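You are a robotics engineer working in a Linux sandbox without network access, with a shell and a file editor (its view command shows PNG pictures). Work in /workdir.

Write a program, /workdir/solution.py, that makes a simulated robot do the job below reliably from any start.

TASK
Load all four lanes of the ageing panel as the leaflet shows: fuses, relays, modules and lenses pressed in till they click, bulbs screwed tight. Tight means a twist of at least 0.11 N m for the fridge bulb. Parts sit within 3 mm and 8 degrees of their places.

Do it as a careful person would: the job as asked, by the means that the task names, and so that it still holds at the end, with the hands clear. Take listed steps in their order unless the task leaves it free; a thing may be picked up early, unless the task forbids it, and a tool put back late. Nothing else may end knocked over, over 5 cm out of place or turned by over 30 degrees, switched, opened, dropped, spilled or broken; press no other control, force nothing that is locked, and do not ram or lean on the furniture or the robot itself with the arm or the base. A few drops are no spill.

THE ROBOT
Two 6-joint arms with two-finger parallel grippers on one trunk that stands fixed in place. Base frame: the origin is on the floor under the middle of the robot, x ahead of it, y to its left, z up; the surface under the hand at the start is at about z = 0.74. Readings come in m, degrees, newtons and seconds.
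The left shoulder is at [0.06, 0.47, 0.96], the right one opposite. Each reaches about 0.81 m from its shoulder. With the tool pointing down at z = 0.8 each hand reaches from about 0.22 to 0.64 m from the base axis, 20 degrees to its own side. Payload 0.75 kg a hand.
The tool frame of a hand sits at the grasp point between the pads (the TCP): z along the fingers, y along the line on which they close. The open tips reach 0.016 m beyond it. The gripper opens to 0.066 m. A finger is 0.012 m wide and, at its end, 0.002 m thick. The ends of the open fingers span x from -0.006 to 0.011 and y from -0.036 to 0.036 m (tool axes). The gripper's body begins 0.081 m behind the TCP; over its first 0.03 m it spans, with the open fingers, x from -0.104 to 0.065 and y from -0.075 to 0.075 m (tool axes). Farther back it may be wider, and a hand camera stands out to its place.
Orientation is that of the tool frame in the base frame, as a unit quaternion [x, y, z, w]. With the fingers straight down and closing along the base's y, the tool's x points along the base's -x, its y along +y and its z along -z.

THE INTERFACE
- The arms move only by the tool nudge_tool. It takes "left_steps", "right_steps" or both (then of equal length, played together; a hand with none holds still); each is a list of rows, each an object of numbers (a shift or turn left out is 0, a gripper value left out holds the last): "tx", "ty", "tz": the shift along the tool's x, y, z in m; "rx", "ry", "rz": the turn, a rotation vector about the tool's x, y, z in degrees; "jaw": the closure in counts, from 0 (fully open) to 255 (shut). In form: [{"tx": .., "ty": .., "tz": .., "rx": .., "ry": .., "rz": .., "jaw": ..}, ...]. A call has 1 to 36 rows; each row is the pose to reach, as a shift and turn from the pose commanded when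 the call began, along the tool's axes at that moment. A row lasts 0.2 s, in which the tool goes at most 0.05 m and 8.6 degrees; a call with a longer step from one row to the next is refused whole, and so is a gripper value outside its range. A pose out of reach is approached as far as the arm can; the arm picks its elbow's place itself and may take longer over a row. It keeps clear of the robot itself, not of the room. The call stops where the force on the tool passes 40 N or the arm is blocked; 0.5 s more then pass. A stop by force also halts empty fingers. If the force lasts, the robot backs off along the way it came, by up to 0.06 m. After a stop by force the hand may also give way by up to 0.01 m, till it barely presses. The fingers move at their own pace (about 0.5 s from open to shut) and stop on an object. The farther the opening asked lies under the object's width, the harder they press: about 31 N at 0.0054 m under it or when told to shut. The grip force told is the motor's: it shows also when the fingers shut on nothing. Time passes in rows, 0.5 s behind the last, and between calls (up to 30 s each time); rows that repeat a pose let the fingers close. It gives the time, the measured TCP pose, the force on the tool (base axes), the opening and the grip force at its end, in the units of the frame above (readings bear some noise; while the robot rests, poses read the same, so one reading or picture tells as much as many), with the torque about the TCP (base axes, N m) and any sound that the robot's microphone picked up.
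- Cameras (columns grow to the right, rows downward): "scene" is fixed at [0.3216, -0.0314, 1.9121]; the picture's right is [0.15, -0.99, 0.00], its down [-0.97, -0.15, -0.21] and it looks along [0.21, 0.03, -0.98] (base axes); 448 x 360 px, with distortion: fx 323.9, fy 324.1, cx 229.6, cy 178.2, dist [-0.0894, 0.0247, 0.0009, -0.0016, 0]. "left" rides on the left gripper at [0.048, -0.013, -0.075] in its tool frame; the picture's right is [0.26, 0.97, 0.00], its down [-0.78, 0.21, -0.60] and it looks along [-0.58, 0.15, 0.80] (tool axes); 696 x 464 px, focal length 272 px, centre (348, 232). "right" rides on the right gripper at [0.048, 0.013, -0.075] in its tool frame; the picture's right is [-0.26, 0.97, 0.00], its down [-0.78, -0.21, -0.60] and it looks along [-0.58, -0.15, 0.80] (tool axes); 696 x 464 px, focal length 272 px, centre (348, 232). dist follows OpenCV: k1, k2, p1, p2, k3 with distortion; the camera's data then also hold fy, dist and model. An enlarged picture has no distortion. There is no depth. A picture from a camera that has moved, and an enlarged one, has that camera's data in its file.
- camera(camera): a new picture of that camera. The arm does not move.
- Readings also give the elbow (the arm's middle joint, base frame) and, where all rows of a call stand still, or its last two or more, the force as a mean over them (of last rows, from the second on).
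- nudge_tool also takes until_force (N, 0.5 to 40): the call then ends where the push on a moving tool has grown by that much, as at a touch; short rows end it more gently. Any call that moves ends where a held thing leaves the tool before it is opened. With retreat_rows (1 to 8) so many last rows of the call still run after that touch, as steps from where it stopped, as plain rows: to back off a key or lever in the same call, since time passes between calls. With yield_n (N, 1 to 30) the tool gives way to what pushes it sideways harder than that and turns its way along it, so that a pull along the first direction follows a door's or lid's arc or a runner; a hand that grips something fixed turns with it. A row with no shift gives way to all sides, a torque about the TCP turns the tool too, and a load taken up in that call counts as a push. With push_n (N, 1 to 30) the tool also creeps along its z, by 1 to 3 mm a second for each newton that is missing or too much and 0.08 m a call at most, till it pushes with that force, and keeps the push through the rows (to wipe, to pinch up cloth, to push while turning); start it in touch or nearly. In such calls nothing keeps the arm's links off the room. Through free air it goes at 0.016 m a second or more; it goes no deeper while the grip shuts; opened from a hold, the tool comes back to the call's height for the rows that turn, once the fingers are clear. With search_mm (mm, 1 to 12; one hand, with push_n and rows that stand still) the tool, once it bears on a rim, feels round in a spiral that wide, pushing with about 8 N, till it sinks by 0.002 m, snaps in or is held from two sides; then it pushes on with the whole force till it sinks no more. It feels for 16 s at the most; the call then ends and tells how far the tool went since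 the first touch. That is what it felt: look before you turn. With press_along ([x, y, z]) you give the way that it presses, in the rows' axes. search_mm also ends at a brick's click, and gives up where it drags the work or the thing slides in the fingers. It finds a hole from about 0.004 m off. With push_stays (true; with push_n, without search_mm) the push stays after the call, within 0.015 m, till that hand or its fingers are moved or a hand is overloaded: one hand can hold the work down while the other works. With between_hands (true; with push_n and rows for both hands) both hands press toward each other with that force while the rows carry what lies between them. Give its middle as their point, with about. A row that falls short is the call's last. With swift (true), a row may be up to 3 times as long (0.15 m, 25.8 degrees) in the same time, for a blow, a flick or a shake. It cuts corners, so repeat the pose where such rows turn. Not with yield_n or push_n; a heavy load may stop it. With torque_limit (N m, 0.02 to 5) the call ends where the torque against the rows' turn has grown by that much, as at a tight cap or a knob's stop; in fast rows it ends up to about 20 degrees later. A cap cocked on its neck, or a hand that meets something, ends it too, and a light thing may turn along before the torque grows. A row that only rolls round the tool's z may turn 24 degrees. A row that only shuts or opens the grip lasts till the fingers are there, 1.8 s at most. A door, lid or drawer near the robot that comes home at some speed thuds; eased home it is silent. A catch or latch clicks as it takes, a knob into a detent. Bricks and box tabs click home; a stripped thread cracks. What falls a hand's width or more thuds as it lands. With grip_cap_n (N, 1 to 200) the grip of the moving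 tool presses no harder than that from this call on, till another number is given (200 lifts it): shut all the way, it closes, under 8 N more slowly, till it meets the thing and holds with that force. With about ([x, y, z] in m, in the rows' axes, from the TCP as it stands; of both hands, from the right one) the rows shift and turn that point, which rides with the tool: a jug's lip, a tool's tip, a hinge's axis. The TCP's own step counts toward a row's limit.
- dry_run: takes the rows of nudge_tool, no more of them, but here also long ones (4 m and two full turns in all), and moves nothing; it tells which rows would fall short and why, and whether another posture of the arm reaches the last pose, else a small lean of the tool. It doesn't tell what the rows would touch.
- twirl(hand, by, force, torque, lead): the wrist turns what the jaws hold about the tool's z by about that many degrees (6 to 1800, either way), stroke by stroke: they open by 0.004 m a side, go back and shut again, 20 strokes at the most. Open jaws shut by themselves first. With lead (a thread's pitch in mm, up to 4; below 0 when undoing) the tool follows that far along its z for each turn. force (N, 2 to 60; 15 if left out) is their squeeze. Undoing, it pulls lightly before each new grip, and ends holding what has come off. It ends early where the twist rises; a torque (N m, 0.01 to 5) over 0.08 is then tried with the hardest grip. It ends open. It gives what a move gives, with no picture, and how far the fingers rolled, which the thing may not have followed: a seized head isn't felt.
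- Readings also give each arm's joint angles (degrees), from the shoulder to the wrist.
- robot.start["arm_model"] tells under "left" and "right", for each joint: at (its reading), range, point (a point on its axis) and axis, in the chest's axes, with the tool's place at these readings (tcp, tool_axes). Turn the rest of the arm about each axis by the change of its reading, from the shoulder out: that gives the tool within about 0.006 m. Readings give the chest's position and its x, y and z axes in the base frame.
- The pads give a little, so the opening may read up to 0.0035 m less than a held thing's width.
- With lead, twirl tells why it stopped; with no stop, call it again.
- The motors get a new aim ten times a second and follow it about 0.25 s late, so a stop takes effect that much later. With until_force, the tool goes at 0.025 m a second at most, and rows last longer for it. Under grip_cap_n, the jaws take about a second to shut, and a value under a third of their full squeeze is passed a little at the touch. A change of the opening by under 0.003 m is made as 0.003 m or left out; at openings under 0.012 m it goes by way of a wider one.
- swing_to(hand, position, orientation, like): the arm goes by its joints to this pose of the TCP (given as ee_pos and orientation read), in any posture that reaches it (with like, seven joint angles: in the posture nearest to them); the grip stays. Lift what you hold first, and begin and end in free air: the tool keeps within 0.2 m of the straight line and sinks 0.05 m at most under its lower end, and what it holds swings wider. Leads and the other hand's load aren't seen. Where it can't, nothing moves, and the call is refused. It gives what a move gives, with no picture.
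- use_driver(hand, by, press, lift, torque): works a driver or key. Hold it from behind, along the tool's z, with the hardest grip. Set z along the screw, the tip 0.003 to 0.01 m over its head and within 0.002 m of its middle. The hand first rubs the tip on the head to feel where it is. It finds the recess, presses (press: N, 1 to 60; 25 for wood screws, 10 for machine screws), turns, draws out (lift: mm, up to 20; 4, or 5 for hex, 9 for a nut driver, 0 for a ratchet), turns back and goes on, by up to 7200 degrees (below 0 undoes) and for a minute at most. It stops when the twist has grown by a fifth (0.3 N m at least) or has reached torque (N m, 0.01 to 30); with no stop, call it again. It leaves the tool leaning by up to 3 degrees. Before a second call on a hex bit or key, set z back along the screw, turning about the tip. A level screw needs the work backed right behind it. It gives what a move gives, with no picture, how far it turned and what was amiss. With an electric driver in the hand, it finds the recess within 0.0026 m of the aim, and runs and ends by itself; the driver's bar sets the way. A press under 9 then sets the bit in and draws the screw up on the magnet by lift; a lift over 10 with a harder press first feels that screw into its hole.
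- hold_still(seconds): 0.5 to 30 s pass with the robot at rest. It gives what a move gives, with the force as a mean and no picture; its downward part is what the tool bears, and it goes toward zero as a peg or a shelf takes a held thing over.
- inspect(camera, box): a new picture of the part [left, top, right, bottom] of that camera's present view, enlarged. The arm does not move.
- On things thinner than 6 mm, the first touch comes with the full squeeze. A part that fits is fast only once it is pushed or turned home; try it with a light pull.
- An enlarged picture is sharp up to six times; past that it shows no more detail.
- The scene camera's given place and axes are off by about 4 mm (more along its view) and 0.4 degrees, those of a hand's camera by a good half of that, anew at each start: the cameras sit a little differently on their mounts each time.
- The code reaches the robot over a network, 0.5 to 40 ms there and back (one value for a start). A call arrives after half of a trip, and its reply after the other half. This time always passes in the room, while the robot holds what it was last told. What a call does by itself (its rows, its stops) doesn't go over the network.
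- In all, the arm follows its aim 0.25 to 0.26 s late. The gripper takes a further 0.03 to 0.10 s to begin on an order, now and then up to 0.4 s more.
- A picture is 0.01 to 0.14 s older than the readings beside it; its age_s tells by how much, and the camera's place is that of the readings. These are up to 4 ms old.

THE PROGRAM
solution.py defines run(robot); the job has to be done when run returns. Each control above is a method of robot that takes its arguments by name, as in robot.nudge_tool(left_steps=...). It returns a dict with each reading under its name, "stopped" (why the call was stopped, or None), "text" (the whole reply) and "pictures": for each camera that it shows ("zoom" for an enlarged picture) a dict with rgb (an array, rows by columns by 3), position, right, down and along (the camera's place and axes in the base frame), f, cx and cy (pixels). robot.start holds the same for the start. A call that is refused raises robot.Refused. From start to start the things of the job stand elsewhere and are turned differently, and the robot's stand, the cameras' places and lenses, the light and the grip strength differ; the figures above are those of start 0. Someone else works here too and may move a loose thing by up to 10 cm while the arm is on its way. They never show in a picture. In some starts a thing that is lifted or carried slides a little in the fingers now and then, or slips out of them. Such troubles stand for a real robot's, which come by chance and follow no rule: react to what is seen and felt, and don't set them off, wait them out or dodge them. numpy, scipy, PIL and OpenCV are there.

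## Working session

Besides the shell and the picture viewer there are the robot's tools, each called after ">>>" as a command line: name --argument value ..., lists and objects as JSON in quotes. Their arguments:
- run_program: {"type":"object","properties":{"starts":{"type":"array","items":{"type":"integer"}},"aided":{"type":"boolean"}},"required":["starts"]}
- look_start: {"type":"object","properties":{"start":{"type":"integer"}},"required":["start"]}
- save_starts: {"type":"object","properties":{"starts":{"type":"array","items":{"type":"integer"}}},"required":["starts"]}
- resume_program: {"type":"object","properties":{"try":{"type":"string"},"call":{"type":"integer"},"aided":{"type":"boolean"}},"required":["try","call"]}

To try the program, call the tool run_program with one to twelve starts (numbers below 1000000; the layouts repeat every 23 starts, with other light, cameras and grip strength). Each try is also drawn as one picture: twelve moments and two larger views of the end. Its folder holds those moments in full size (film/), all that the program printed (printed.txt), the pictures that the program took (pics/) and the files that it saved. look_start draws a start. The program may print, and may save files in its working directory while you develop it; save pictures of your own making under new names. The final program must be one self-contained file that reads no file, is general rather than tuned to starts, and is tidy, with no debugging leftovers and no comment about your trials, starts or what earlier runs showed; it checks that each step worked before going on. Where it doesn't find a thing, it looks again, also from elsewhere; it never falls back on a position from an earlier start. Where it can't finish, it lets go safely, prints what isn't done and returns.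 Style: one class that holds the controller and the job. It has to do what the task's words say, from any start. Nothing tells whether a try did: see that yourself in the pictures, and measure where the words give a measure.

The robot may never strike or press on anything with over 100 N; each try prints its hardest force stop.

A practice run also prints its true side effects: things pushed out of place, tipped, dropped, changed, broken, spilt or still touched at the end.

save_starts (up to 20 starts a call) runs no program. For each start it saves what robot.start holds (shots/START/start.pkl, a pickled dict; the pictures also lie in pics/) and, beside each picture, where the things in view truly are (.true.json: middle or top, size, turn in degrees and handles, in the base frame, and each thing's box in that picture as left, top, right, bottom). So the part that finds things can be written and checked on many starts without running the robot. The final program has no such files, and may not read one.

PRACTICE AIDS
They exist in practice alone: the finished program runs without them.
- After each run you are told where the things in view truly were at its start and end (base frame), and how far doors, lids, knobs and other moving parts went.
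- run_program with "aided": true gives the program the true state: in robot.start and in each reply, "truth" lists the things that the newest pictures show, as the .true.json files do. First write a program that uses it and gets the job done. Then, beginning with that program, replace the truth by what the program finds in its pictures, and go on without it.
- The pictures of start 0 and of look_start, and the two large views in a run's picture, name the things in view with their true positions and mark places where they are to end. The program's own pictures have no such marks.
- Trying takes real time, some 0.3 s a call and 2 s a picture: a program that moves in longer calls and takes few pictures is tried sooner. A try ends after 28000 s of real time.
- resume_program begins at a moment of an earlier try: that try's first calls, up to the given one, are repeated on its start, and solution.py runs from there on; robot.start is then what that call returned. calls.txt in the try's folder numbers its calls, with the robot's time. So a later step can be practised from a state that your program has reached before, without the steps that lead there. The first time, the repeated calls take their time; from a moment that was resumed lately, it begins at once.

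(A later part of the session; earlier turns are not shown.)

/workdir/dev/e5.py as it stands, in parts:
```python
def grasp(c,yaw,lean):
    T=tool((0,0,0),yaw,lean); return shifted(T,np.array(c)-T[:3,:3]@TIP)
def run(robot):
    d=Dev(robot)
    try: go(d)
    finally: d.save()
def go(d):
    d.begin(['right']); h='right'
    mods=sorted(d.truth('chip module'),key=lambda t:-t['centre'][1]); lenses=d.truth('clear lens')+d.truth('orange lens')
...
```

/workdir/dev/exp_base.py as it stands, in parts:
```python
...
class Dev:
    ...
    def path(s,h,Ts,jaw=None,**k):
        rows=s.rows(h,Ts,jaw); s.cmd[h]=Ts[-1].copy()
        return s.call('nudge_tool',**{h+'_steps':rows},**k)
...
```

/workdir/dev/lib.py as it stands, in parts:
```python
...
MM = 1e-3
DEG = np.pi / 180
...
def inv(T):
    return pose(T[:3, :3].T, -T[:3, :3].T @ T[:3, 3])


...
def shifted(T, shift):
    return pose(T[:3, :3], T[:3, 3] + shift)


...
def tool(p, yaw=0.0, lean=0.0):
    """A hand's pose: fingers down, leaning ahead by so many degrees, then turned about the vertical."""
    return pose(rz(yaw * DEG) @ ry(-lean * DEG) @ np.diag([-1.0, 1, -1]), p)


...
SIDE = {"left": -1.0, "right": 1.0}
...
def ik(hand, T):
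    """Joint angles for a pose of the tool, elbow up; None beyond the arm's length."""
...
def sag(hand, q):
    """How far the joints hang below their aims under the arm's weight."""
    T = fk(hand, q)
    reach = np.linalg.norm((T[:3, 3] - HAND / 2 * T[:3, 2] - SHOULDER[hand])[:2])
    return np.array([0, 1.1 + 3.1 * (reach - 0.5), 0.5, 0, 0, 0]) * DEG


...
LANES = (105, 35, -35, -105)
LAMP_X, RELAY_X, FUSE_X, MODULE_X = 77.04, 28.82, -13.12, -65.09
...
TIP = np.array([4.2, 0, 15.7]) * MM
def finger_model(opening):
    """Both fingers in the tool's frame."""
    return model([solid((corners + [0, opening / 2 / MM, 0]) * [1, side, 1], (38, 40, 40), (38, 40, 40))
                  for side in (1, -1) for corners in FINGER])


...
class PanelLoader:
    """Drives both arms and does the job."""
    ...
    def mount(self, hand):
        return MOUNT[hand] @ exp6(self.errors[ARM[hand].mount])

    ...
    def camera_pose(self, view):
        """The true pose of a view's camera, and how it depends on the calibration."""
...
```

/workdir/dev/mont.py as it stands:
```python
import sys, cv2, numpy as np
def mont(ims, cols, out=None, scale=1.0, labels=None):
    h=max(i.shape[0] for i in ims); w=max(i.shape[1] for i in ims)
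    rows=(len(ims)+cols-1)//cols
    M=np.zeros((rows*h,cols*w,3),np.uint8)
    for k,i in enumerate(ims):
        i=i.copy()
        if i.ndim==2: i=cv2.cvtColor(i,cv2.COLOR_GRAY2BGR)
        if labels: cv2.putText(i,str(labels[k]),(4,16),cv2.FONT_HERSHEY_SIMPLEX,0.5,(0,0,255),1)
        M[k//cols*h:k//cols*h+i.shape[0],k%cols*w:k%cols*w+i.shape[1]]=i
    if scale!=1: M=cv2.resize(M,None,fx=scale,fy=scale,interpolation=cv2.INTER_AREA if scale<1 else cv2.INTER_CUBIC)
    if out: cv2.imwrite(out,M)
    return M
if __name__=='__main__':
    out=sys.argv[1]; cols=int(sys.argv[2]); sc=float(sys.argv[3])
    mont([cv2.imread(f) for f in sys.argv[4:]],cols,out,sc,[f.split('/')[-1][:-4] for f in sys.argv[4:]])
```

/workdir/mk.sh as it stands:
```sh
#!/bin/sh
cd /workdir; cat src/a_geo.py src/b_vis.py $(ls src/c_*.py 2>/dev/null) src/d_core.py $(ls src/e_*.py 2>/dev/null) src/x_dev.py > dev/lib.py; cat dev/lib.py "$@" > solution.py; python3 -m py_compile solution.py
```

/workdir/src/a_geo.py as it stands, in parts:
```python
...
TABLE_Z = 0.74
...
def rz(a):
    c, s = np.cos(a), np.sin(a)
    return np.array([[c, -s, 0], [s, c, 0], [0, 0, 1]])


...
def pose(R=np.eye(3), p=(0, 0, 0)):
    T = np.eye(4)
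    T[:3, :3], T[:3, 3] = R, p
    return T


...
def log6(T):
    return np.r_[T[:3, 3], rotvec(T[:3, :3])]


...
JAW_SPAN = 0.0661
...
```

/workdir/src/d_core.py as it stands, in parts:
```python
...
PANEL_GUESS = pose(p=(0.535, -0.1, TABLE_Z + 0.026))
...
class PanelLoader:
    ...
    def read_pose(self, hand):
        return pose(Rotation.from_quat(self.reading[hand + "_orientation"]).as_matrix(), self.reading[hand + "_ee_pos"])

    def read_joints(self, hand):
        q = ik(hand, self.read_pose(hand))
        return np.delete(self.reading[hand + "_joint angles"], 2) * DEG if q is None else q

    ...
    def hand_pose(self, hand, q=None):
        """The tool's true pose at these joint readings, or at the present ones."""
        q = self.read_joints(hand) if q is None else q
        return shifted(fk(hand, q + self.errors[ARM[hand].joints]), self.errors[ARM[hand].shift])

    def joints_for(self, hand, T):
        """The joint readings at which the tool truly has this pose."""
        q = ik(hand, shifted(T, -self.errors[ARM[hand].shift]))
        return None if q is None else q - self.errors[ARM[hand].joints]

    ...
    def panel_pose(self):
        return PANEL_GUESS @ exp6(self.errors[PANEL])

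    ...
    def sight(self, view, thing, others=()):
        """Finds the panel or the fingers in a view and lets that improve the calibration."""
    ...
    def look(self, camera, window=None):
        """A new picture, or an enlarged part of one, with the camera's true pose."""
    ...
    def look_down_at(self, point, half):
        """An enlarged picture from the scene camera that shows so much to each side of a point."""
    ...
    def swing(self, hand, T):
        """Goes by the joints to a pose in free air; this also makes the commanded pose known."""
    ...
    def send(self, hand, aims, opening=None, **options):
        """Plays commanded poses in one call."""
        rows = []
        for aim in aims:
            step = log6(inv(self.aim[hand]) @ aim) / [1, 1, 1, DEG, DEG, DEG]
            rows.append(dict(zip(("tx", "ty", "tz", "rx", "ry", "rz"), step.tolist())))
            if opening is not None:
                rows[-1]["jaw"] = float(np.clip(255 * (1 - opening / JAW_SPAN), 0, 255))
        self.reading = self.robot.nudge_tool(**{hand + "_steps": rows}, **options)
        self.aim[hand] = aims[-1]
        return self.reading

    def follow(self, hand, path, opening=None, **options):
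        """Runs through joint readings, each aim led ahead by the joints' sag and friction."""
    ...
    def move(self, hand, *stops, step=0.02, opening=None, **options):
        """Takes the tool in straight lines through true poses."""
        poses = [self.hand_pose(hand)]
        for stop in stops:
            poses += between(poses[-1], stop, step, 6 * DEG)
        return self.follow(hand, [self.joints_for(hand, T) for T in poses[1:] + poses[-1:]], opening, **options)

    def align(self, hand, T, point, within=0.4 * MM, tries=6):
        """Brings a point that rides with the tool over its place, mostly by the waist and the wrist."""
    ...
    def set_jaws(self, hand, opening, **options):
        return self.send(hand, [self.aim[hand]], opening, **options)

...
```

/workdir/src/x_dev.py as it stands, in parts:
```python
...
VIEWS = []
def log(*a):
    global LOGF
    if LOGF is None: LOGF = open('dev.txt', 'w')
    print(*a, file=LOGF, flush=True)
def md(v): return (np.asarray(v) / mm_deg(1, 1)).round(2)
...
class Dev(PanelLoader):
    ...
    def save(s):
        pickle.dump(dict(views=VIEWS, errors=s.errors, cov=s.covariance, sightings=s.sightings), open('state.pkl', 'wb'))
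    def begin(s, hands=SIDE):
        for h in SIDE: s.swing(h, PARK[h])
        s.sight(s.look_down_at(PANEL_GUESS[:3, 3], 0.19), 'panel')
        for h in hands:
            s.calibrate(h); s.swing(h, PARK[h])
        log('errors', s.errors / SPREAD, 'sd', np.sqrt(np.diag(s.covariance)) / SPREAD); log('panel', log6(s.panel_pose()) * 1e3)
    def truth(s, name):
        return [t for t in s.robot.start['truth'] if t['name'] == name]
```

```bash
cd /workdir; R=runs/013_start0; grep -n "#65\|#86" $R/dev.txt | cut -c200-; ls $R/pics | grep png | tr '\n' ' '; python3 dev/mont.py v/a.png 3 0.75 $R/pics/{027,035,044,046,048,066,070,085,091}_right.png; sed -n 36,44p $R/calls.txt | cut -c1-200
```

```text
e the first touch: [0.0002, -0.0025, -0.003] / stopped in row 3 (right hand): it sank and bears again, or is held from two sides; the commanded pose is now the measured one
nce the first touch: [-0.0003, -0.0033, -0.0058] / heard: snap / stopped in row 3 (right hand): it sank and bears again, or is held from two sides; the commanded pose is now the measured one
000_left.png 000_right.png 000_scene.png 003_zoom.png 006_right.png 008_right.png 011_right.png 013_right.png 015_right.png 018_right.png 021_right.png 024_right.png 027_right.png 029_right.png 032_right.png 034_right.png 041_right.png 051_right.png 054_right.png 056_right.png 058_right.png 060_right.png 063_right.png 065_right.png 067_right.png 070_right.png 074_right.png 077_right.png 079_right.png 081_right.png 083_right.png 085_right.png 088_right.png 090_right.png 092_right.png 095_right.png 098_right.png 101_right.png 103_right.png 105_right.png 36 39.4 s nudge_tool
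37 40.4 s nudge_tool
38 41.3 s nudge_tool
39 42.2 s nudge_tool
40 43.1 s nudge_tool
41 44.1 s nudge_tool
42 45.0 s nudge_tool
43 45.9 s nudge_tool
44 45.9 s camera[ WARN:0@0.017] global loadsave.cpp:275 findDecoder imread_('runs/013_start0/pics/035_right.png'): can't open/read file: check file path/integrity
[ WARN:0@0.017] global loadsave.cpp:275 findDecoder imread_('runs/013_start0/pics/044_right.png'): can't open/read file: check file path/integrity
[ WARN:0@0.017] global loadsave.cpp:275 findDecoder imread_('runs/013_start0/pics/046_right.png'): can't open/read file: check file path/integrity
[ WARN:0@0.017] global loadsave.cpp:275 findDecoder imread_('runs/013_start0/pics/048_right.png'): can't open/read file: check file path/integrity
[ WARN:0@0.017] global loadsave.cpp:275 findDecoder imread_('runs/013_start0/pics/066_right.png'): can't open/read file: check file path/integrity
[ WARN:0@0.037] global loadsave.cpp:275 findDecoder imread_('runs/013_start0/pics/091_right.png'): can't open/read file: check file path/integrity
Traceback (most recent call last):
  File "/workdir/dev/mont.py", line 16, in <module>
    mont([cv2.imread(f) for f in sys.argv[4:]],cols,out,sc,[f.split('/')[-1][:-4] for f in sys.argv[4:]])
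    ~~~~^^^^^^^^^^^^^^^^^^^^^^^^^^^^^^^^^^^^^^^^^^^^^^^^^^^^^^^^^^^^^^^^^^^^^^^^^^^^^^^^^^^^^^^^^^^^^^^^^
  File "/workdir/dev/mont.py", line 3, in mont
    h=max(i.shape[0] for i in ims); w=max(i.shape[1] for i in ims)
  File "/workdir/dev/mont.py", line 3, in <genexpr>
    h=max(i.shape[0] for i in ims); w=max(i.shape[1] for i in ims)
          ^^^^^^^
AttributeError: 'NoneType' object has no attribute 'shape'
```

View /workdir/v/a.png

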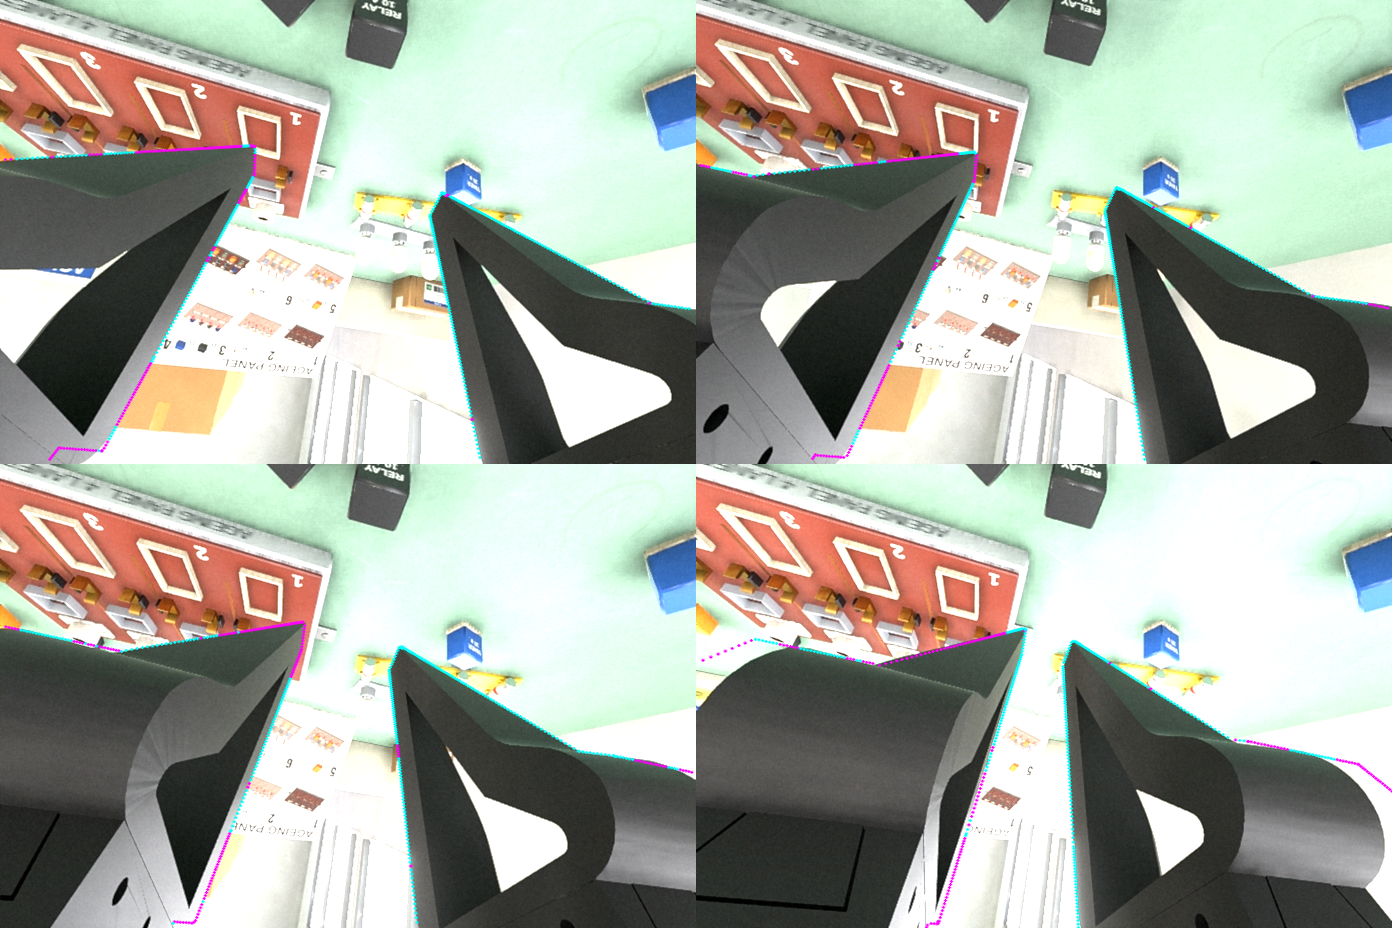

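```bash
cd /workdir; cat > dev/rv.py <<'E'
import sys,glob,os; sys.path.insert(0,os.path.dirname(__file__))
from lib import *
from mont import mont
def find(run):
    if os.path.isdir(str(run)): return run
    if run in('last',None): return sorted(glob.glob('/workdir/runs/*'))[-1]
    a=str(run).split(':'); return sorted(glob.glob('/workdir/runs/%03d_*%s'%(int(a[0]),'start'+a[1] if len(a)>1 else '')))[-1]
class Fake:
    def __init__(s): s.start=pickle.load(open('/workdir/shots/0/start.pkl','rb'))
def load(run):
    R=find(run); S=pickle.load(open(R+'/state.pkl','rb')); fs=sorted(glob.glob(R+'/pics/*.png'),key=lambda f:int(os.path.basename(f).split('_')[0])); fs=fs[len(fs)-len(S['views']):]
    d=PanelLoader(Fake()); d.errors=S['errors']; d.covariance=S['cov']; d.sightings=S['sightings']; d.V={}; d.S=S
    for v,f in zip(S['views'],fs): v=Record(**v); v.file=f; d.V[v.n]=v
    return d
def get(d,n,final=True):
    v=Record(**vars(d.V[n])); v.rgb=cv2.imread(v.file)[...,::-1].astype(np.float32)
    v.fingers=[(finger_model(v.opening),inv(d.mount(v.camera)))] if v.camera in SIDE else []
    if final: v.T=d.camera_pose(v)[0]
    return v
def draw(view,res,scale=1):
    im=np.clip(view.rgb[...,::-1],0,255).astype(np.uint8).copy()
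    if scale!=1: im=cv2.resize(im,None,fx=scale,fy=scale,interpolation=cv2.INTER_CUBIC)
    for r in res:
        uv=(r.edge.uv+0.5)*scale-0.5
        for p,h in zip(uv,getattr(r.edge,'hit',np.zeros(len(uv)))):
            cv2.circle(im,(int(p[0]*16),int(p[1]*16)),14,(255,255,0) if h else (255,0,255),-1,cv2.LINE_AA,4)
    return im
if __name__=='__main__':
    # rv.py run cols scale [crop] n n n
    d=load(sys.argv[1]); a=sys.argv[4:]; crop=a and a[0]=='c'; a=a[1:] if crop else a; ims=[]; ns=[]
    for n in map(int,a):
        n=min(d.V,key=lambda k:abs(k-n-0.1)); im=cv2.imread(d.V[n].file); ns.append(n)
        if crop and d.V[n].camera in SIDE: im=im[40:340,148:548]
        ims.append(im)
    mont(ims,int(sys.argv[2]),'/workdir/v/a.png',float(sys.argv[3]),ns)
E
python3 dev/rv.py last 3 1.15 c 27 35 44 46 48 66 70 85 91
```

```text
(no output)
```

View /workdir/v/a.png

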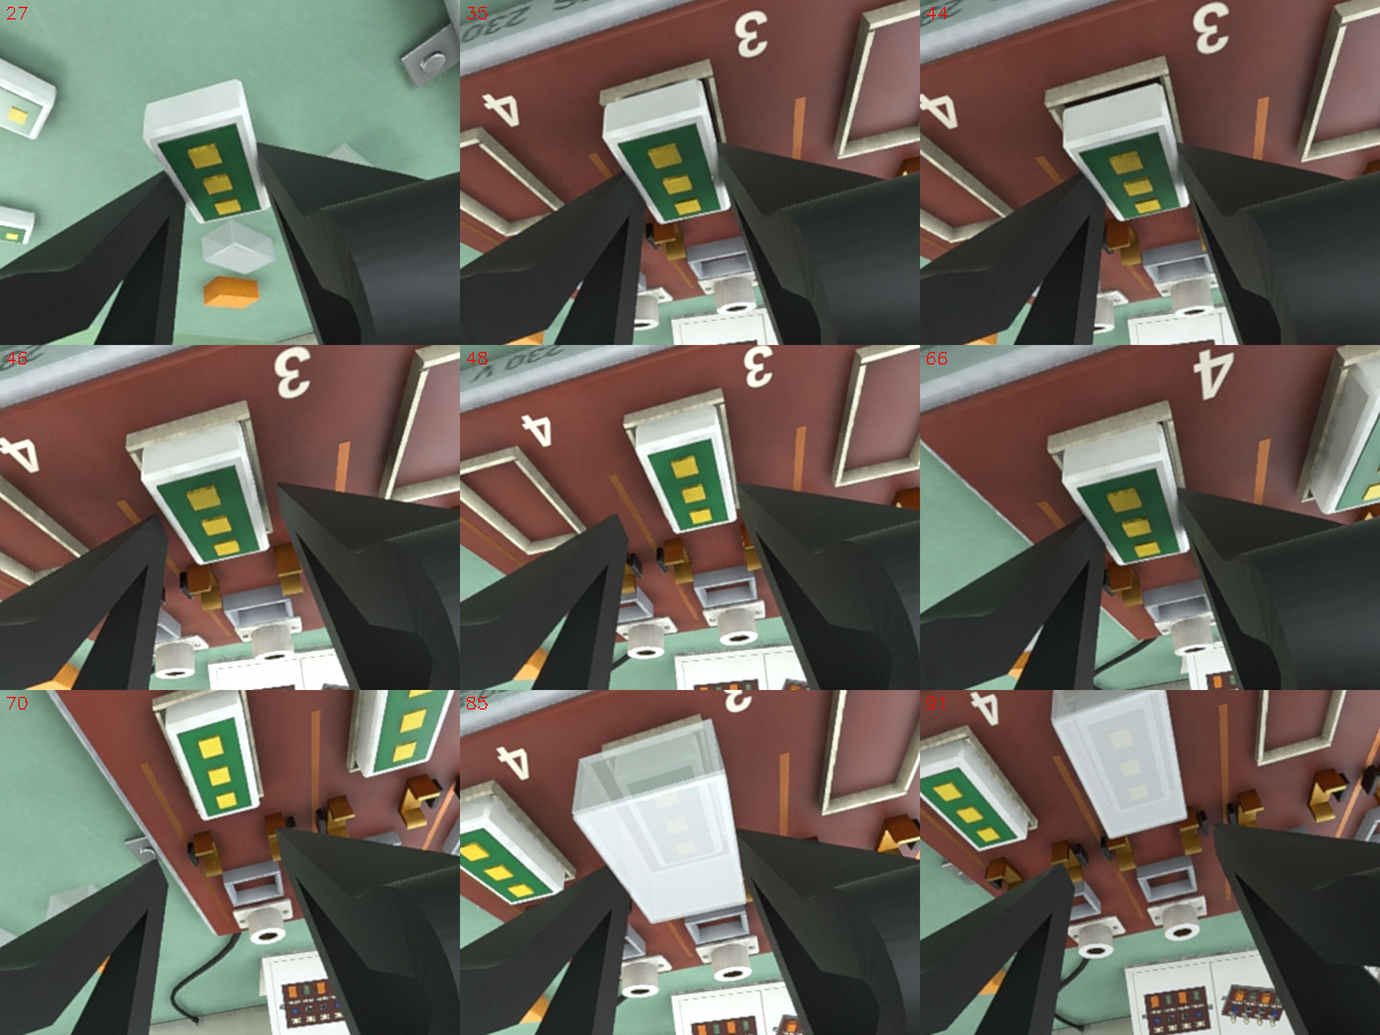

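```bash
cd /workdir; python3 - <<'E'
s=open('src/d_core.py').read()
s=s.replace("""        self.aim[hand] = aims[-1]
        return self.reading
""","""        self.aim[hand] = self.read_pose(hand) if self.reading["stopped"] else aims[-1]
        return self.reading
""")
open('src/d_core.py','w').write(s)
s=open('src/x_dev.py').read()
s=s.replace("""    def truth(s, name):""","""    def lag(s, h):
        q = s.read_joints(h); return ((q - ik(h, s.aim[h]) - sag(h, q)) / DEG).round(2)
    def truth(s, name):""")
s+='''
def grasp(c,yaw,lean):
    T=tool((0,0,0),yaw,lean); return shifted(T,np.array(c)-T[:3,:3]@TIP)
def run(robot):
    d=Dev(robot)
    try: go(d)
    finally: d.save()
'''
open('src/x_dev.py','w').write(s)
E
cat > dev/t10.py <<'E'
import sys; sys.path.insert(0,'dev')
from lib import *
for dx in (0,15):
  for name,X,z,yaw in (('fuse',FUSE_X,11,90),('relay',RELAY_X,27,0),('relayX',RELAY_X,27,90),('bulb',LAMP_X,52,None)):
    for h,lane in (('left',0),('right',0),('right',1),('right',2),('right',3)):
        c=PANEL_GUESS[:3,3]+np.array([X+dx,LANES[lane]+dx*SIDE[h],z])*MM; out=[]
        for lean in range(0,70,5):
            ok=[y for y in ([yaw*SIDE[h]] if yaw is not None else range(-120,150,5)) if (q:=ik(h,grasp(c,y,lean))) is not None and q[2]>30*DEG]
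            if ok and (yaw is not None and not out or yaw is None and lean%10==0): out.append((lean,ok[0],ok[-1]))
        print(dx,name,h,lane,out)
E
./mk.sh; python3 dev/t10.py
```

```text
0 fuse left 0 [(25, -90.0, -90.0)]
0 fuse right 0 [(30, 90.0, 90.0)]
0 fuse right 1 [(10, 90.0, 90.0)]
0 fuse right 2 [(0, 90.0, 90.0)]
0 fuse right 3 [(0, 90.0, 90.0)]
0 relay left 0 [(40, -0.0, -0.0)]
0 relay right 0 [(45, 0.0, 0.0)]
0 relay right 1 [(20, 0.0, 0.0)]
0 relay right 2 [(5, 0.0, 0.0)]
0 relay right 3 [(0, 0.0, 0.0)]
0 relayX left 0 [(45, -90.0, -90.0)]
0 relayX right 0 [(50, 90.0, 90.0)]
0 relayX right 1 [(25, 90.0, 90.0)]
0 relayX right 2 [(10, 90.0, 90.0)]
0 relayX right 3 [(0, 90.0, 90.0)]
0 bulb left 0 [(40, -60, -20), (50, -75, -5), (60, -80, 0)]
0 bulb right 0 [(40, 30, 50), (50, 10, 70), (60, 5, 75)]
0 bulb right 1 [(30, 10, 65), (40, -5, 80), (50, -15, 85), (60, -15, 90)]
0 bulb right 2 [(20, -5, 70), (30, -25, 85), (40, -30, 90), (50, -30, 95), (60, -35, 95)]
0 bulb right 3 [(10, -25, 75), (20, -45, 95), (30, -50, 100), (40, -50, 100), (50, -50, 100), (60, -50, 100)]
15 fuse left 0 [(35, -90.0, -90.0)]
15 fuse right 0 [(40, 90.0, 90.0)]
15 fuse right 1 [(20, 90.0, 90.0)]
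15 fuse right 2 [(0, 90.0, 90.0)]
15 fuse right 3 [(0, 90.0, 90.0)]
15 relay left 0 [(55, -0.0, -0.0)]
15 relay right 0 [(60, 0.0, 0.0)]
15 relay right 1 [(30, 0.0, 0.0)]
15 relay right 2 [(15, 0.0, 0.0)]
15 relay right 3 [(0, 0.0, 0.0)]
15 relayX left 0 [(65, -90.0, -90.0)]
15 relayX right 0 []
15 relayX right 1 [(40, 90.0, 90.0)]
15 relayX right 2 [(20, 90.0, 90.0)]
15 relayX right 3 [(0, 90.0, 90.0)]
15 bulb left 0 [(50, -60, -20), (60, -70, -10)]
15 bulb right 0 [(50, 25, 55), (60, 15, 70)]
15 bulb right 1 [(40, 5, 65), (50, -5, 75), (60, -10, 80)]
15 bulb right 2 [(30, -10, 75), (40, -20, 85), (50, -25, 90), (60, -25, 90)]
15 bulb right 3 [(20, -25, 80), (30, -35, 90), (40, -40, 95), (50, -40, 95), (60, -40, 95)]
```

```bash
cd /workdir; cat > dev/e6.py <<'E'
def go(d):
    d.begin(['left']); h='left'
    fuse=d.truth('banded fuse')[-1]; relay=d.truth('blue relay')[-1]
    for k,(t,P,zg,w,lean,X,zs,rim,yaw) in enumerate([(fuse,pose(rz(fuse['yaw']*DEG),np.array(fuse['centre'])-[0,0,0.007]),6,14,28,FUSE_X,3.78,10,-90),
                                           (relay,pose(rz((relay['yaw']+90)*DEG),[*relay['centre'][:2],TABLE_Z]),26,28,40,RELAY_X,0,9,0)]):
        d.tag=t['name']; log('=====',t['name']); G=grasp([0,0,zg*MM],0,lean)
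        d.swing(h,shifted(P@G,[-0.02,0,0.09])); d.look(h)
        d.move(h,shifted(P@G,[0,0,0.025]),opening=(w+14)*MM); d.look(h)
        d.move(h,P@G,step=0.008); log('miss',md(d.align(h,P@G,TIP,within=0.7*MM))); d.look(h)
        d.set_jaws(h,0); G1=inv(P)@d.hand_pose(h); d.look(h)
        d.move(h,shifted(P@G,[0,0,0.08])); d.look(h)
        seat=lambda: d.panel_pose()@pose(rz(yaw*DEG),np.array([X,LANES[0],zs])*MM)
        G1[1,3]=0; G1[:3,:3]=G[:3,:3]
        d.move(h,shifted(seat()@G1,[0,0,0.05])); v=d.look(h); d.sight(v,'panel',v.fingers); S=seat()
        A=shifted(S@G1,[0,0,(rim+3)*MM]); d.move(h,A,step=0.008); log('miss',md(d.align(h,A,inv(G1)[:3,3]))); d.look(h)
        rel=lambda: log('rel',md(log6(inv(S)@d.hand_pose(h)@inv(G1))),'lag',d.lag(h))
        rel()
        for z in (rim,rim-3,rim-6,0,-3,-6,-10,-14,-18):
            r=d.follow(h,[d.joints_for(h,shifted(S@G1,[0,0,z*MM]))]*2); rel()
            if 'heard' in r['text']: log(list(r)); break
        d.look(h)
        d.set_jaws(h,(w+10)*MM); rel(); d.look(h)
        d.move(h,shifted(S@G1,[0,0,0.06])); rel(); d.look(h)
    d.tag='bulb'
    d.swing(h,tool([0.55,0.24,0.9],0,40)); d.set_jaws(h,JAW_SPAN); r=d.robot.camera(camera=h); VIEWS.append(dict(n=-1,camera='x'))
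    bulbs=[t for t in r['truth'] if 'bulb' in t['name']]; log(bulbs)
    t=min(bulbs,key=lambda t:t['centre'][1]); P=pose(p=[*t['centre'][:2],t['foot_top_z'][0]]); G=grasp([0,0,0.045],0,50)
    d.move(h,shifted(P@G,[-0.04,0,0.04]),opening=0.045); d.look(h)
    d.move(h,P@G,step=0.008); log('miss',md(d.align(h,P@G,TIP,within=0.7*MM))); d.look(h)
    d.set_jaws(h,0,grip_cap_n=15); G1=inv(P)@d.hand_pose(h); d.look(h); G1[1,3]=0; G1[:3,:3]=G[:3,:3]
    d.move(h,shifted(P@G,[0,0,0.03]),step=0.008); d.look(h); d.move(h,shifted(P@G,[-0.03,0,0.08])); d.look(h)
    seat=lambda: d.panel_pose()@pose(rz(-15*DEG),np.array([LAMP_X,LANES[0],21])*MM)
    d.move(h,shifted(seat()@G1,[0,0,0.03])); v=d.look(h); d.sight(v,'panel',v.fingers); S=seat()
    A=shifted(S@G1,[0,0,3*MM]); d.move(h,A,step=0.008); log('miss',md(d.align(h,A,inv(G1)[:3,3]))); d.look(h)
    rel=lambda: log('rel',md(log6(inv(S)@d.hand_pose(h)@inv(G1))),'lag',d.lag(h))
    for z in (0,-3,-6,-9,-12,-15,-18,-21):
        r=d.follow(h,[d.joints_for(h,shifted(S@G1,[0,0,z*MM]))]*2); rel()
        if r['left_force'][2]>9: break
    d.look(h); d.look_down_at(S[:3,3],0.08)
    pickle.dump((S,G1,d.aim,d.errors),open('b.pkl','wb'))
E
./mk.sh dev/e6.py
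```

```text
(no output)
```

>>> run_program --starts '[0]' --aided true

```text
start 0: the program crashed; ended at 84 s after 86 calls; force stops 0; side effects: none; picture: runs/014_start0/film.png
truly, at the start (base frame, m): banded fuse middle [0.544, 0.303, 0.753], turned 12.0 degrees; banded fuse middle [0.556, 0.247, 0.753], turned 12.0 degrees; banded fuse middle [0.567, 0.192, 0.753], turned 12.0 degrees; banded fuse middle [0.579, 0.133, 0.753], turned 12.0 degrees; blue relay middle [0.349, 0.263, 0.758], turned -117.0 degrees; black relay middle [0.361, 0.069, 0.758], turned -86.0 degrees; black relay middle [0.352, 0.02, 0.758], turned -123.0 degrees; blue relay middle [0.471, 0.199, 0.758], turned -109.0 degrees; chip module middle [0.446, -0.334, 0.746], turned -121.0 degrees; chip module middle [0.511, -0.371, 0.746], turned -100.0 degrees; chip module middle [0.393, -0.405, 0.746], turned -88.0 degrees; chip module middle [0.421, -0.515, 0.746], turned -80.0 degrees; clear lens middle [0.584, -0.338, 0.751], turned -86.0 degrees; orange lens middle [0.683, -0.37, 0.751], turned -106.0 degrees; clear lens middle [0.587, -0.444, 0.751], turned -91.0 degrees; orange lens middle [0.662, -0.528, 0.751], turned -76.0 degrees
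truly, at the end (base frame, m): banded fuse middle [0.543, 0.309, 0.753], turned 12.0 degrees; banded fuse middle [0.555, 0.252, 0.753], turned 12.0 degrees; banded fuse middle [0.567, 0.194, 0.753], turned 12.0 degrees; banded fuse middle [0.521, 0.004, 0.779], turned -90.0 degrees; blue relay middle [0.349, 0.263, 0.758], turned -117.0 degrees; black relay middle [0.361, 0.069, 0.758], turned -86.0 degrees; black relay middle [0.352, 0.02, 0.758], turned -123.0 degrees; blue relay middle [0.565, 0.004, 0.786], turned -90.0 degrees; chip module middle [0.446, -0.334, 0.746], turned -121.0 degrees; chip module middle [0.511, -0.371, 0.746], turned -100.0 degrees; chip module middle [0.393, -0.405, 0.746], turned -88.0 degrees; chip module middle [0.421, -0.515, 0.746], turned -80.0 degrees; clear lens middle [0.584, -0.338, 0.751], turned -86.0 degrees; orange lens middle [0.683, -0.37, 0.751], turned -106.0 degrees; clear lens middle [0.587, -0.444, 0.751], turned -91.0 degrees; orange lens middle [0.662, -0.528, 0.751], turned -76.0 degrees
Traceback (most recent call last):
  File "solution.py", line 647, in run
    try: go(d)
         ~~^^^
  File "solution.py", line 675, in go
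    t=min(bulbs,key=lambda t:t['centre'][1]); P=pose(p=[*t['centre'][:2],t['foot_top_z'][0]]); G=grasp([0,0,0.045],0,50)
ValueError: min() iterable argument is empty
```

```bash
cd /workdir; cat $(ls -d runs/* | tail -1)/dev.txt | cut -c1-300 | grep -v "swing\|fingers\|^errors\|^  0" | sed 's/nudge //'
```

```text
   sight 3 panel ('0.90 814', array([ 1.43, 13.68,  1.51,  0.54,  0.02, -0.11]))
   sight 5 panel ('0.84 754', array([ 3.33,  0.12,  1.79, -0.75, -0.16,  2.86]))
   sight 7 panel ('0.69 619', array([ 0.99,  0.58,  0.01, -0.11,  0.11,  0.11]))
   sight 9 panel ('0.79 707', array([-0.9 , -0.28,  0.18, -0.2 , -0.04, -0.35]))
   sight 11 panel ('0.79 711', array([-0.38,  0.54,  0.21,  0.06, -0.14, -0.2 ]))
 1.    1.    1.    1.    1.    1.   ]
panel [ 532.475 -103.393  765.483    0.056   -0.108   -0.349]
===== banded fuse
   #15 l 5  t 20.5 p [577.8 135.5 793.9] F [-7.4, 6.5, 2.3] [0.1, 0.12, 0.12] w 0.0281 0.0 
   #17 l 5  t 22.1 p [578.1 135.5 769.2] F [-6.1, 5.2, 3.0] [0.09, 0.14, 0.14] w 0.0281 0.1 
   #18 l 2  t 23.0 p [578.5 135.6 768.8] F [1.4, 0.2, 0.9] [-0.18, -0.08, -0.1] w 0.0281 0.0 
   #19 l 2  t 23.9 p [576.2 136.2 767.6] F [-1.0, 0.1, -1.3] [-0.09, -0.11, -0.08] w 0.0281 0.0 
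   #20 l 2  t 24.9 p [576.5 135.4 768.1] F [-3.8, 1.6, -0.5] [0.04, -0.01, 0.01] w 0.0281 0.0 
miss [ 0.3   0.27 -1.06 -0.06 -0.42  0.12]
   #22 l 1  t 25.8 p [576.9 135.2 769. ] F [-4.2, 3.7, -0.4] [-0.02, 0.01, 0.04] w 0.0128 31.1 
   #24 l 5  t 27.4 p [576.5 135.1 845.5] F [1.1, 0.0, -5.0] [-0.09, -0.14, -0.08] w 0.0128 31.2 
   #26 l 19  t 31.8 p [520.4  10.5 840.3] F [-11.9, 9.0, 0.2] [-0.03, -0.15, 0.05] w 0.0128 30.9 
   sight 27 panel ('0.74 664', array([ 0.1 ,  0.12, -0.27,  0.03,  0.1 ,  0.14]))
   #28 l 6  t 33.7 p [519.9  10.5 803.5] F [1.3, -0.9, 2.2] [0.14, 0.12, -0.05] w 0.0128 31.3 
   #29 l 2  t 34.6 p [519.5  10.8 801.5] F [-10.8, 9.1, 1.2] [-0.05, -0.13, 0.06] w 0.0128 30.9 
   #30 l 2  t 35.6 p [520.2  10.1 801. ] F [10.6, -7.4, -1.4] [0.19, 0.08, -0.07] w 0.0128 31.3 
   #31 l 2  t 36.5 p [519.   10.7 799.8] F [9.5, -7.1, -2.0] [0.08, -0.01, -0.06] w 0.0128 30.8 
   #32 l 2  t 37.4 p [519.7   9.6 800.6] F [7.9, -7.3, -1.7] [0.16, 0.1, -0.1] w 0.0128 30.9 
   #33 l 2  t 38.4 p [519.   12.  795.6] F [9.4, -7.1, -3.0] [-0.11, -0.04, 0.0] w 0.0128 31.1 
   #34 l 2  t 39.3 p [520.   10.  801.6] F [-10.2, 9.1, 0.6] [-0.06, -0.19, 0.04] w 0.0128 30.8 
miss [-0.66 -0.15 -1.06  0.1   0.34  0.  ]
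rel [-0.16  0.66 14.06  0.34 -0.1  -0.  ] lag [-0.02 -0.93  0.38 -0.37 -0.26 -0.18]
   #36 l 2  t 40.2 p [520.1   9.4 799.3] F [-8.8, 7.7, 2.2] [0.02, -0.08, -0.01] w 0.0128 30.8 
rel [ 0.45  0.68 11.77  0.19 -0.1  -0.05] lag [-0.   -0.92  0.24 -0.19 -0.17 -0.12]
   #37 l 2  t 41.2 p [519.8  10.4 794. ] F [-2.4, 1.5, 1.8] [0.0, 0.07, 0.04] w 0.0128 31.3 
rel [-0.62  0.32  6.44 -0.04  0.14 -0.1 ] lag [-0.05 -0.65 -0.77 -0.27  0.52  0.16]
   #38 l 2  t 42.1 p [519.7  10.2 791.2] F [7.5, -5.1, 2.4] [0.19, 0.11, -0.07] w 0.0128 31.0 
rel [-0.36  0.4   3.65  0.19 -0.09 -0.01] lag [-0.07 -0.53  0.12 -0.15 -0.25 -0.09]
   #39 l 2  t 43.0 p [519.8   9.9 791.1] F [1.4, -0.6, 3.9] [0.18, 0.13, -0.07] w 0.0128 30.6 
rel [-0.03  0.55  3.56  0.31 -0.17 -0.14] lag [-0.06 -1.4   0.9   0.   -0.31 -0.4 ]
   #40 l 2  t 44.0 p [520.    9.6 790.5] F [-13.2, 11.4, 6.4] [0.03, -0.1, 0.04] w 0.0128 31.1 
rel [ 0.3   0.72  2.98  0.24 -0.25 -0.17] lag [-0.08 -1.45  0.54  0.03  0.36 -0.35]
   #41 l 2  t 44.9 p [520.    8.4 790. ] F [-7.2, 6.2, 9.3] [0.24, 0.14, -0.11] w 0.0128 31.3 
rel [ 1.58  0.77  2.51  0.29 -0.5  -0.06] lag [-0.05 -1.65  0.38  0.22  0.4  -0.07]
   #42 l 2  t 45.8 p [520.3   7.6 789.4] F [-12.9, 12.2, 11.8] [-0.07, 0.09, 0.01] w 0.0128 31.1 
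rel [ 2.36  1.07  1.9   0.41 -0.42 -0.21] lag [ 0.06 -1.67 -0.25  0.11  0.99  0.4 ]
   #43 l 2  t 46.7 p [520.3   7.6 788.4] F [-3.6, 4.9, 18.8] [0.18, 0.32, -0.15] w 0.0128 31.1 
rel [ 2.53  1.17  0.97  0.43 -0.91 -0.26] lag [-0.   -2.27 -0.18  0.28  0.64 -0.09]
   #44 l 2  t 47.7 p [520.5   7.3 788.1] F [-20.7, 19.7, 18.9] [-0.04, 0.12, 0.0] w 0.0128 30.8 
rel [ 2.75  1.27  0.64  0.31 -0.68 -0.14] lag [-0.04 -2.31 -0.07  0.32  1.46  0.24]
   #46 l 1  t 48.6 p [521.7   7.9 778.2] F [-8.8, 8.3, 8.6] [0.07, 0.12, -0.02] w 0.0244 1.8 
rel [ 2.04  2.63 -9.32  0.49 -0.42  0.18] lag [-0.04 -1.29 -0.26  0.07  0.57  0.26]
   #48 l 5  t 50.2 p [521.1   9.7 847.8] F [1.1, -1.0, -4.2] [-0.12, -0.09, 0.04] w 0.0238 0.1 
rel [ 0.04  1.06 60.28  0.14  0.27  0.13] lag [ 0.06  1.28 -0.57 -0.23  0.28  0.26]
===== blue relay
   #52 l 5  t 54.2 p [465.9 200.3 803.1] F [-3.8, 2.4, 3.6] [0.04, -0.1, 0.11] w 0.0418 0.1 
   #54 l 4  t 55.6 p [464.5 201.1 778.2] F [-0.4, 0.5, 2.7] [-0.07, 0.14, -0.04] w 0.0418 0.0 
miss [ 0.19 -0.45  1.76 -0.06 -0.24 -0.03]
   #56 l 1  t 56.6 p [464.2 200.6 778.1] F [-0.5, 0.3, 4.1] [-0.16, 0.02, -0.07] w 0.027 31.0 
   #58 l 6  t 58.5 p [465.6 201.7 861.5] F [2.6, -1.6, -3.9] [-0.09, 0.01, -0.07] w 0.027 30.9 
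   #60 l 12  t 61.5 p [554.    2.5 855.4] F [-9.4, 12.1, 0.7] [-0.08, -0.15, -0.12] w 0.027 30.8 
   sight 61 panel ('0.85 762', array([-0.69, -0.65, -0.22,  0.08, -0.19, -0.16]))
   #62 l 6  t 63.4 p [555.3   5.1 817. ] F [0.9, -1.9, 2.5] [0.06, 0.16, 0.11] w 0.027 30.6 
   #63 l 2  t 64.4 p [555.6   5.2 816.4] F [0.3, -0.2, -1.9] [-0.03, 0.05, -0.02] w 0.027 31.1 
   #64 l 2  t 65.3 p [555.2   3.9 815.6] F [6.6, -8.0, -2.4] [0.17, -0.03, 0.09] w 0.027 31.1 
   #65 l 2  t 66.2 p [554.5   5.4 813.4] F [1.8, -3.2, -2.2] [0.02, 0.1, 0.0] w 0.027 30.9 
   #66 l 2  t 67.1 p [555.4   4.  818.6] F [-9.0, 11.4, 2.0] [-0.09, -0.09, -0.08] w 0.027 31.3 
   #67 l 2  t 68.1 p [555.5   3.6 818.6] F [-7.3, 8.5, 1.8] [0.11, 0.08, 0.06] w 0.027 31.1 
   #68 l 2  t 69.0 p [556.4   3.8 819. ] F [-8.3, 11.4, 2.1] [-0.14, 0.01, -0.09] w 0.027 30.7 
miss [-0.22  0.77 -2.63  0.23 -0.15 -0.16]
rel [ 0.23 -0.77 14.63 -0.23  0.15  0.16] lag [-0.   -0.69 -0.5   0.7   0.44 -0.6 ]
   #70 l 2  t 70.0 p [555.7   4.  814.9] F [0.6, -1.2, 1.7] [0.12, 0.09, 0.1] w 0.027 31.0 
rel [-0.39 -0.5  10.53 -0.18  0.05  0.08] lag [-0.01 -1.05 -0.34  0.35  0.26 -0.14]
   #71 l 2  t 70.9 p [555.1   2.5 811.1] F [-8.1, 11.9, 2.0] [-0.08, -0.02, -0.07] w 0.027 31.5 
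rel [-0.99 -2.05  6.74 -0.25  0.05 -0.06] lag [ 0.14 -0.77 -0.16  0.44  0.3  -0.23]
   #72 l 2  t 71.8 p [555.4   3.6 809.4] F [-9.2, 13.1, 5.6] [-0.01, -0.08, -0.08] w 0.027 30.5 
rel [-0.69 -0.68  5.02  0.15  0.05 -0.16] lag [ 0.19 -0.91 -0.72  0.37  0.58 -0.61]
   #73 l 2  t 72.7 p [555.4   3.7 809.2] F [-4.0, 5.2, 6.2] [0.11, 0.15, 0.12] w 0.027 30.7 
rel [-0.68 -0.66  4.83  0.    0.05 -0.09] lag [ 0.14 -1.31 -0.45  0.47  0.62 -0.6 ]
   #74 l 2  t 73.7 p [555.6   3.1 808.2] F [-15.5, 15.8, 9.1] [0.09, 0.15, -0.02] w 0.027 30.8 
rel [-0.41 -1.09  3.82  0.29 -0.06 -0.23] lag [ 0.19 -1.11 -0.8   0.48  1.17 -1.13]
   #75 l 2  t 74.6 p [556.1   3.3 806.5] F [-3.3, -0.8, 11.9] [0.32, 0.32, 0.17] w 0.027 31.4 
rel [ 0.46 -0.77  2.16  0.41 -0.57 -0.53] lag [ 0.27 -1.64 -0.15 -0.23  0.48 -0.77]
   #76 l 2  t 75.5 p [556.9   3.  806. ] F [-18.2, 18.2, 13.0] [0.23, 0.1, -0.02] w 0.027 31.2 
rel [ 1.16 -1.31  1.66  0.04 -0.42 -0.19] lag [ 0.2  -1.64 -0.06 -0.16  1.03 -0.99]
   #77 l 2  t 76.5 p [557.8   3.1 805.8] F [-5.4, 2.2, 16.2] [0.41, 0.29, 0.32] w 0.027 31.2 
rel [ 2.35 -1.22  1.51 -0.03 -0.82 -0.32] lag [ 0.11 -2.26 -0.22 -0.11  0.67 -0.82]
   #78 l 2  t 77.4 p [558.3   2.7 805.6] F [-18.3, 18.3, 18.0] [0.18, 0.21, -0.05] w 0.027 31.3 
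rel [ 3.1  -1.55  1.31  0.   -1.18 -0.07] lag [ 0.19 -2.34  0.2  -0.86  1.15 -0.66]
   #80 l 1  t 79.2 p [557.5   2.3 805.1] F [4.4, -6.8, -0.8] [0.1, 0.11, 0.09] w 0.038 0.0 
rel [ 2.36 -1.85  0.8   0.12 -1.28 -0.03] lag [ 0.31 -2.28  0.25 -1.1   1.22 -0.43]
   #82 l 5  t 80.7 p [555.3   5.7 864.7] F [0.8, -2.0, -3.7] [-0.08, -0.12, -0.09] w 0.038 0.0 
rel [-0.86  0.9  60.36 -0.2   0.04 -0.09] lag [ 0.07 -0.14  2.32 -0.32 -1.15  0.72]
   #85 l 1  t 83.7 p [550.4 241.  893.9] F [6.2, -4.3, -2.6] [0.13, 0.06, 0.1] w 0.0658 0.0 
[]
```

```bash
cd /workdir; sed -i 's/fs=fs\[len(fs)-len(S\[.views.\]):\]/fs=fs[len(fs)-len(S["views"]):]/; s/n=min(d.V,key=lambda k:abs(k-n-0.1))/n=min(d.V,key=lambda k:abs(k-n-0.1))/' dev/rv.py; python3 dev/rv.py last 3 1.15 c 14 16 21 25 35 45 49 79 83
```

```text
(no output)
```

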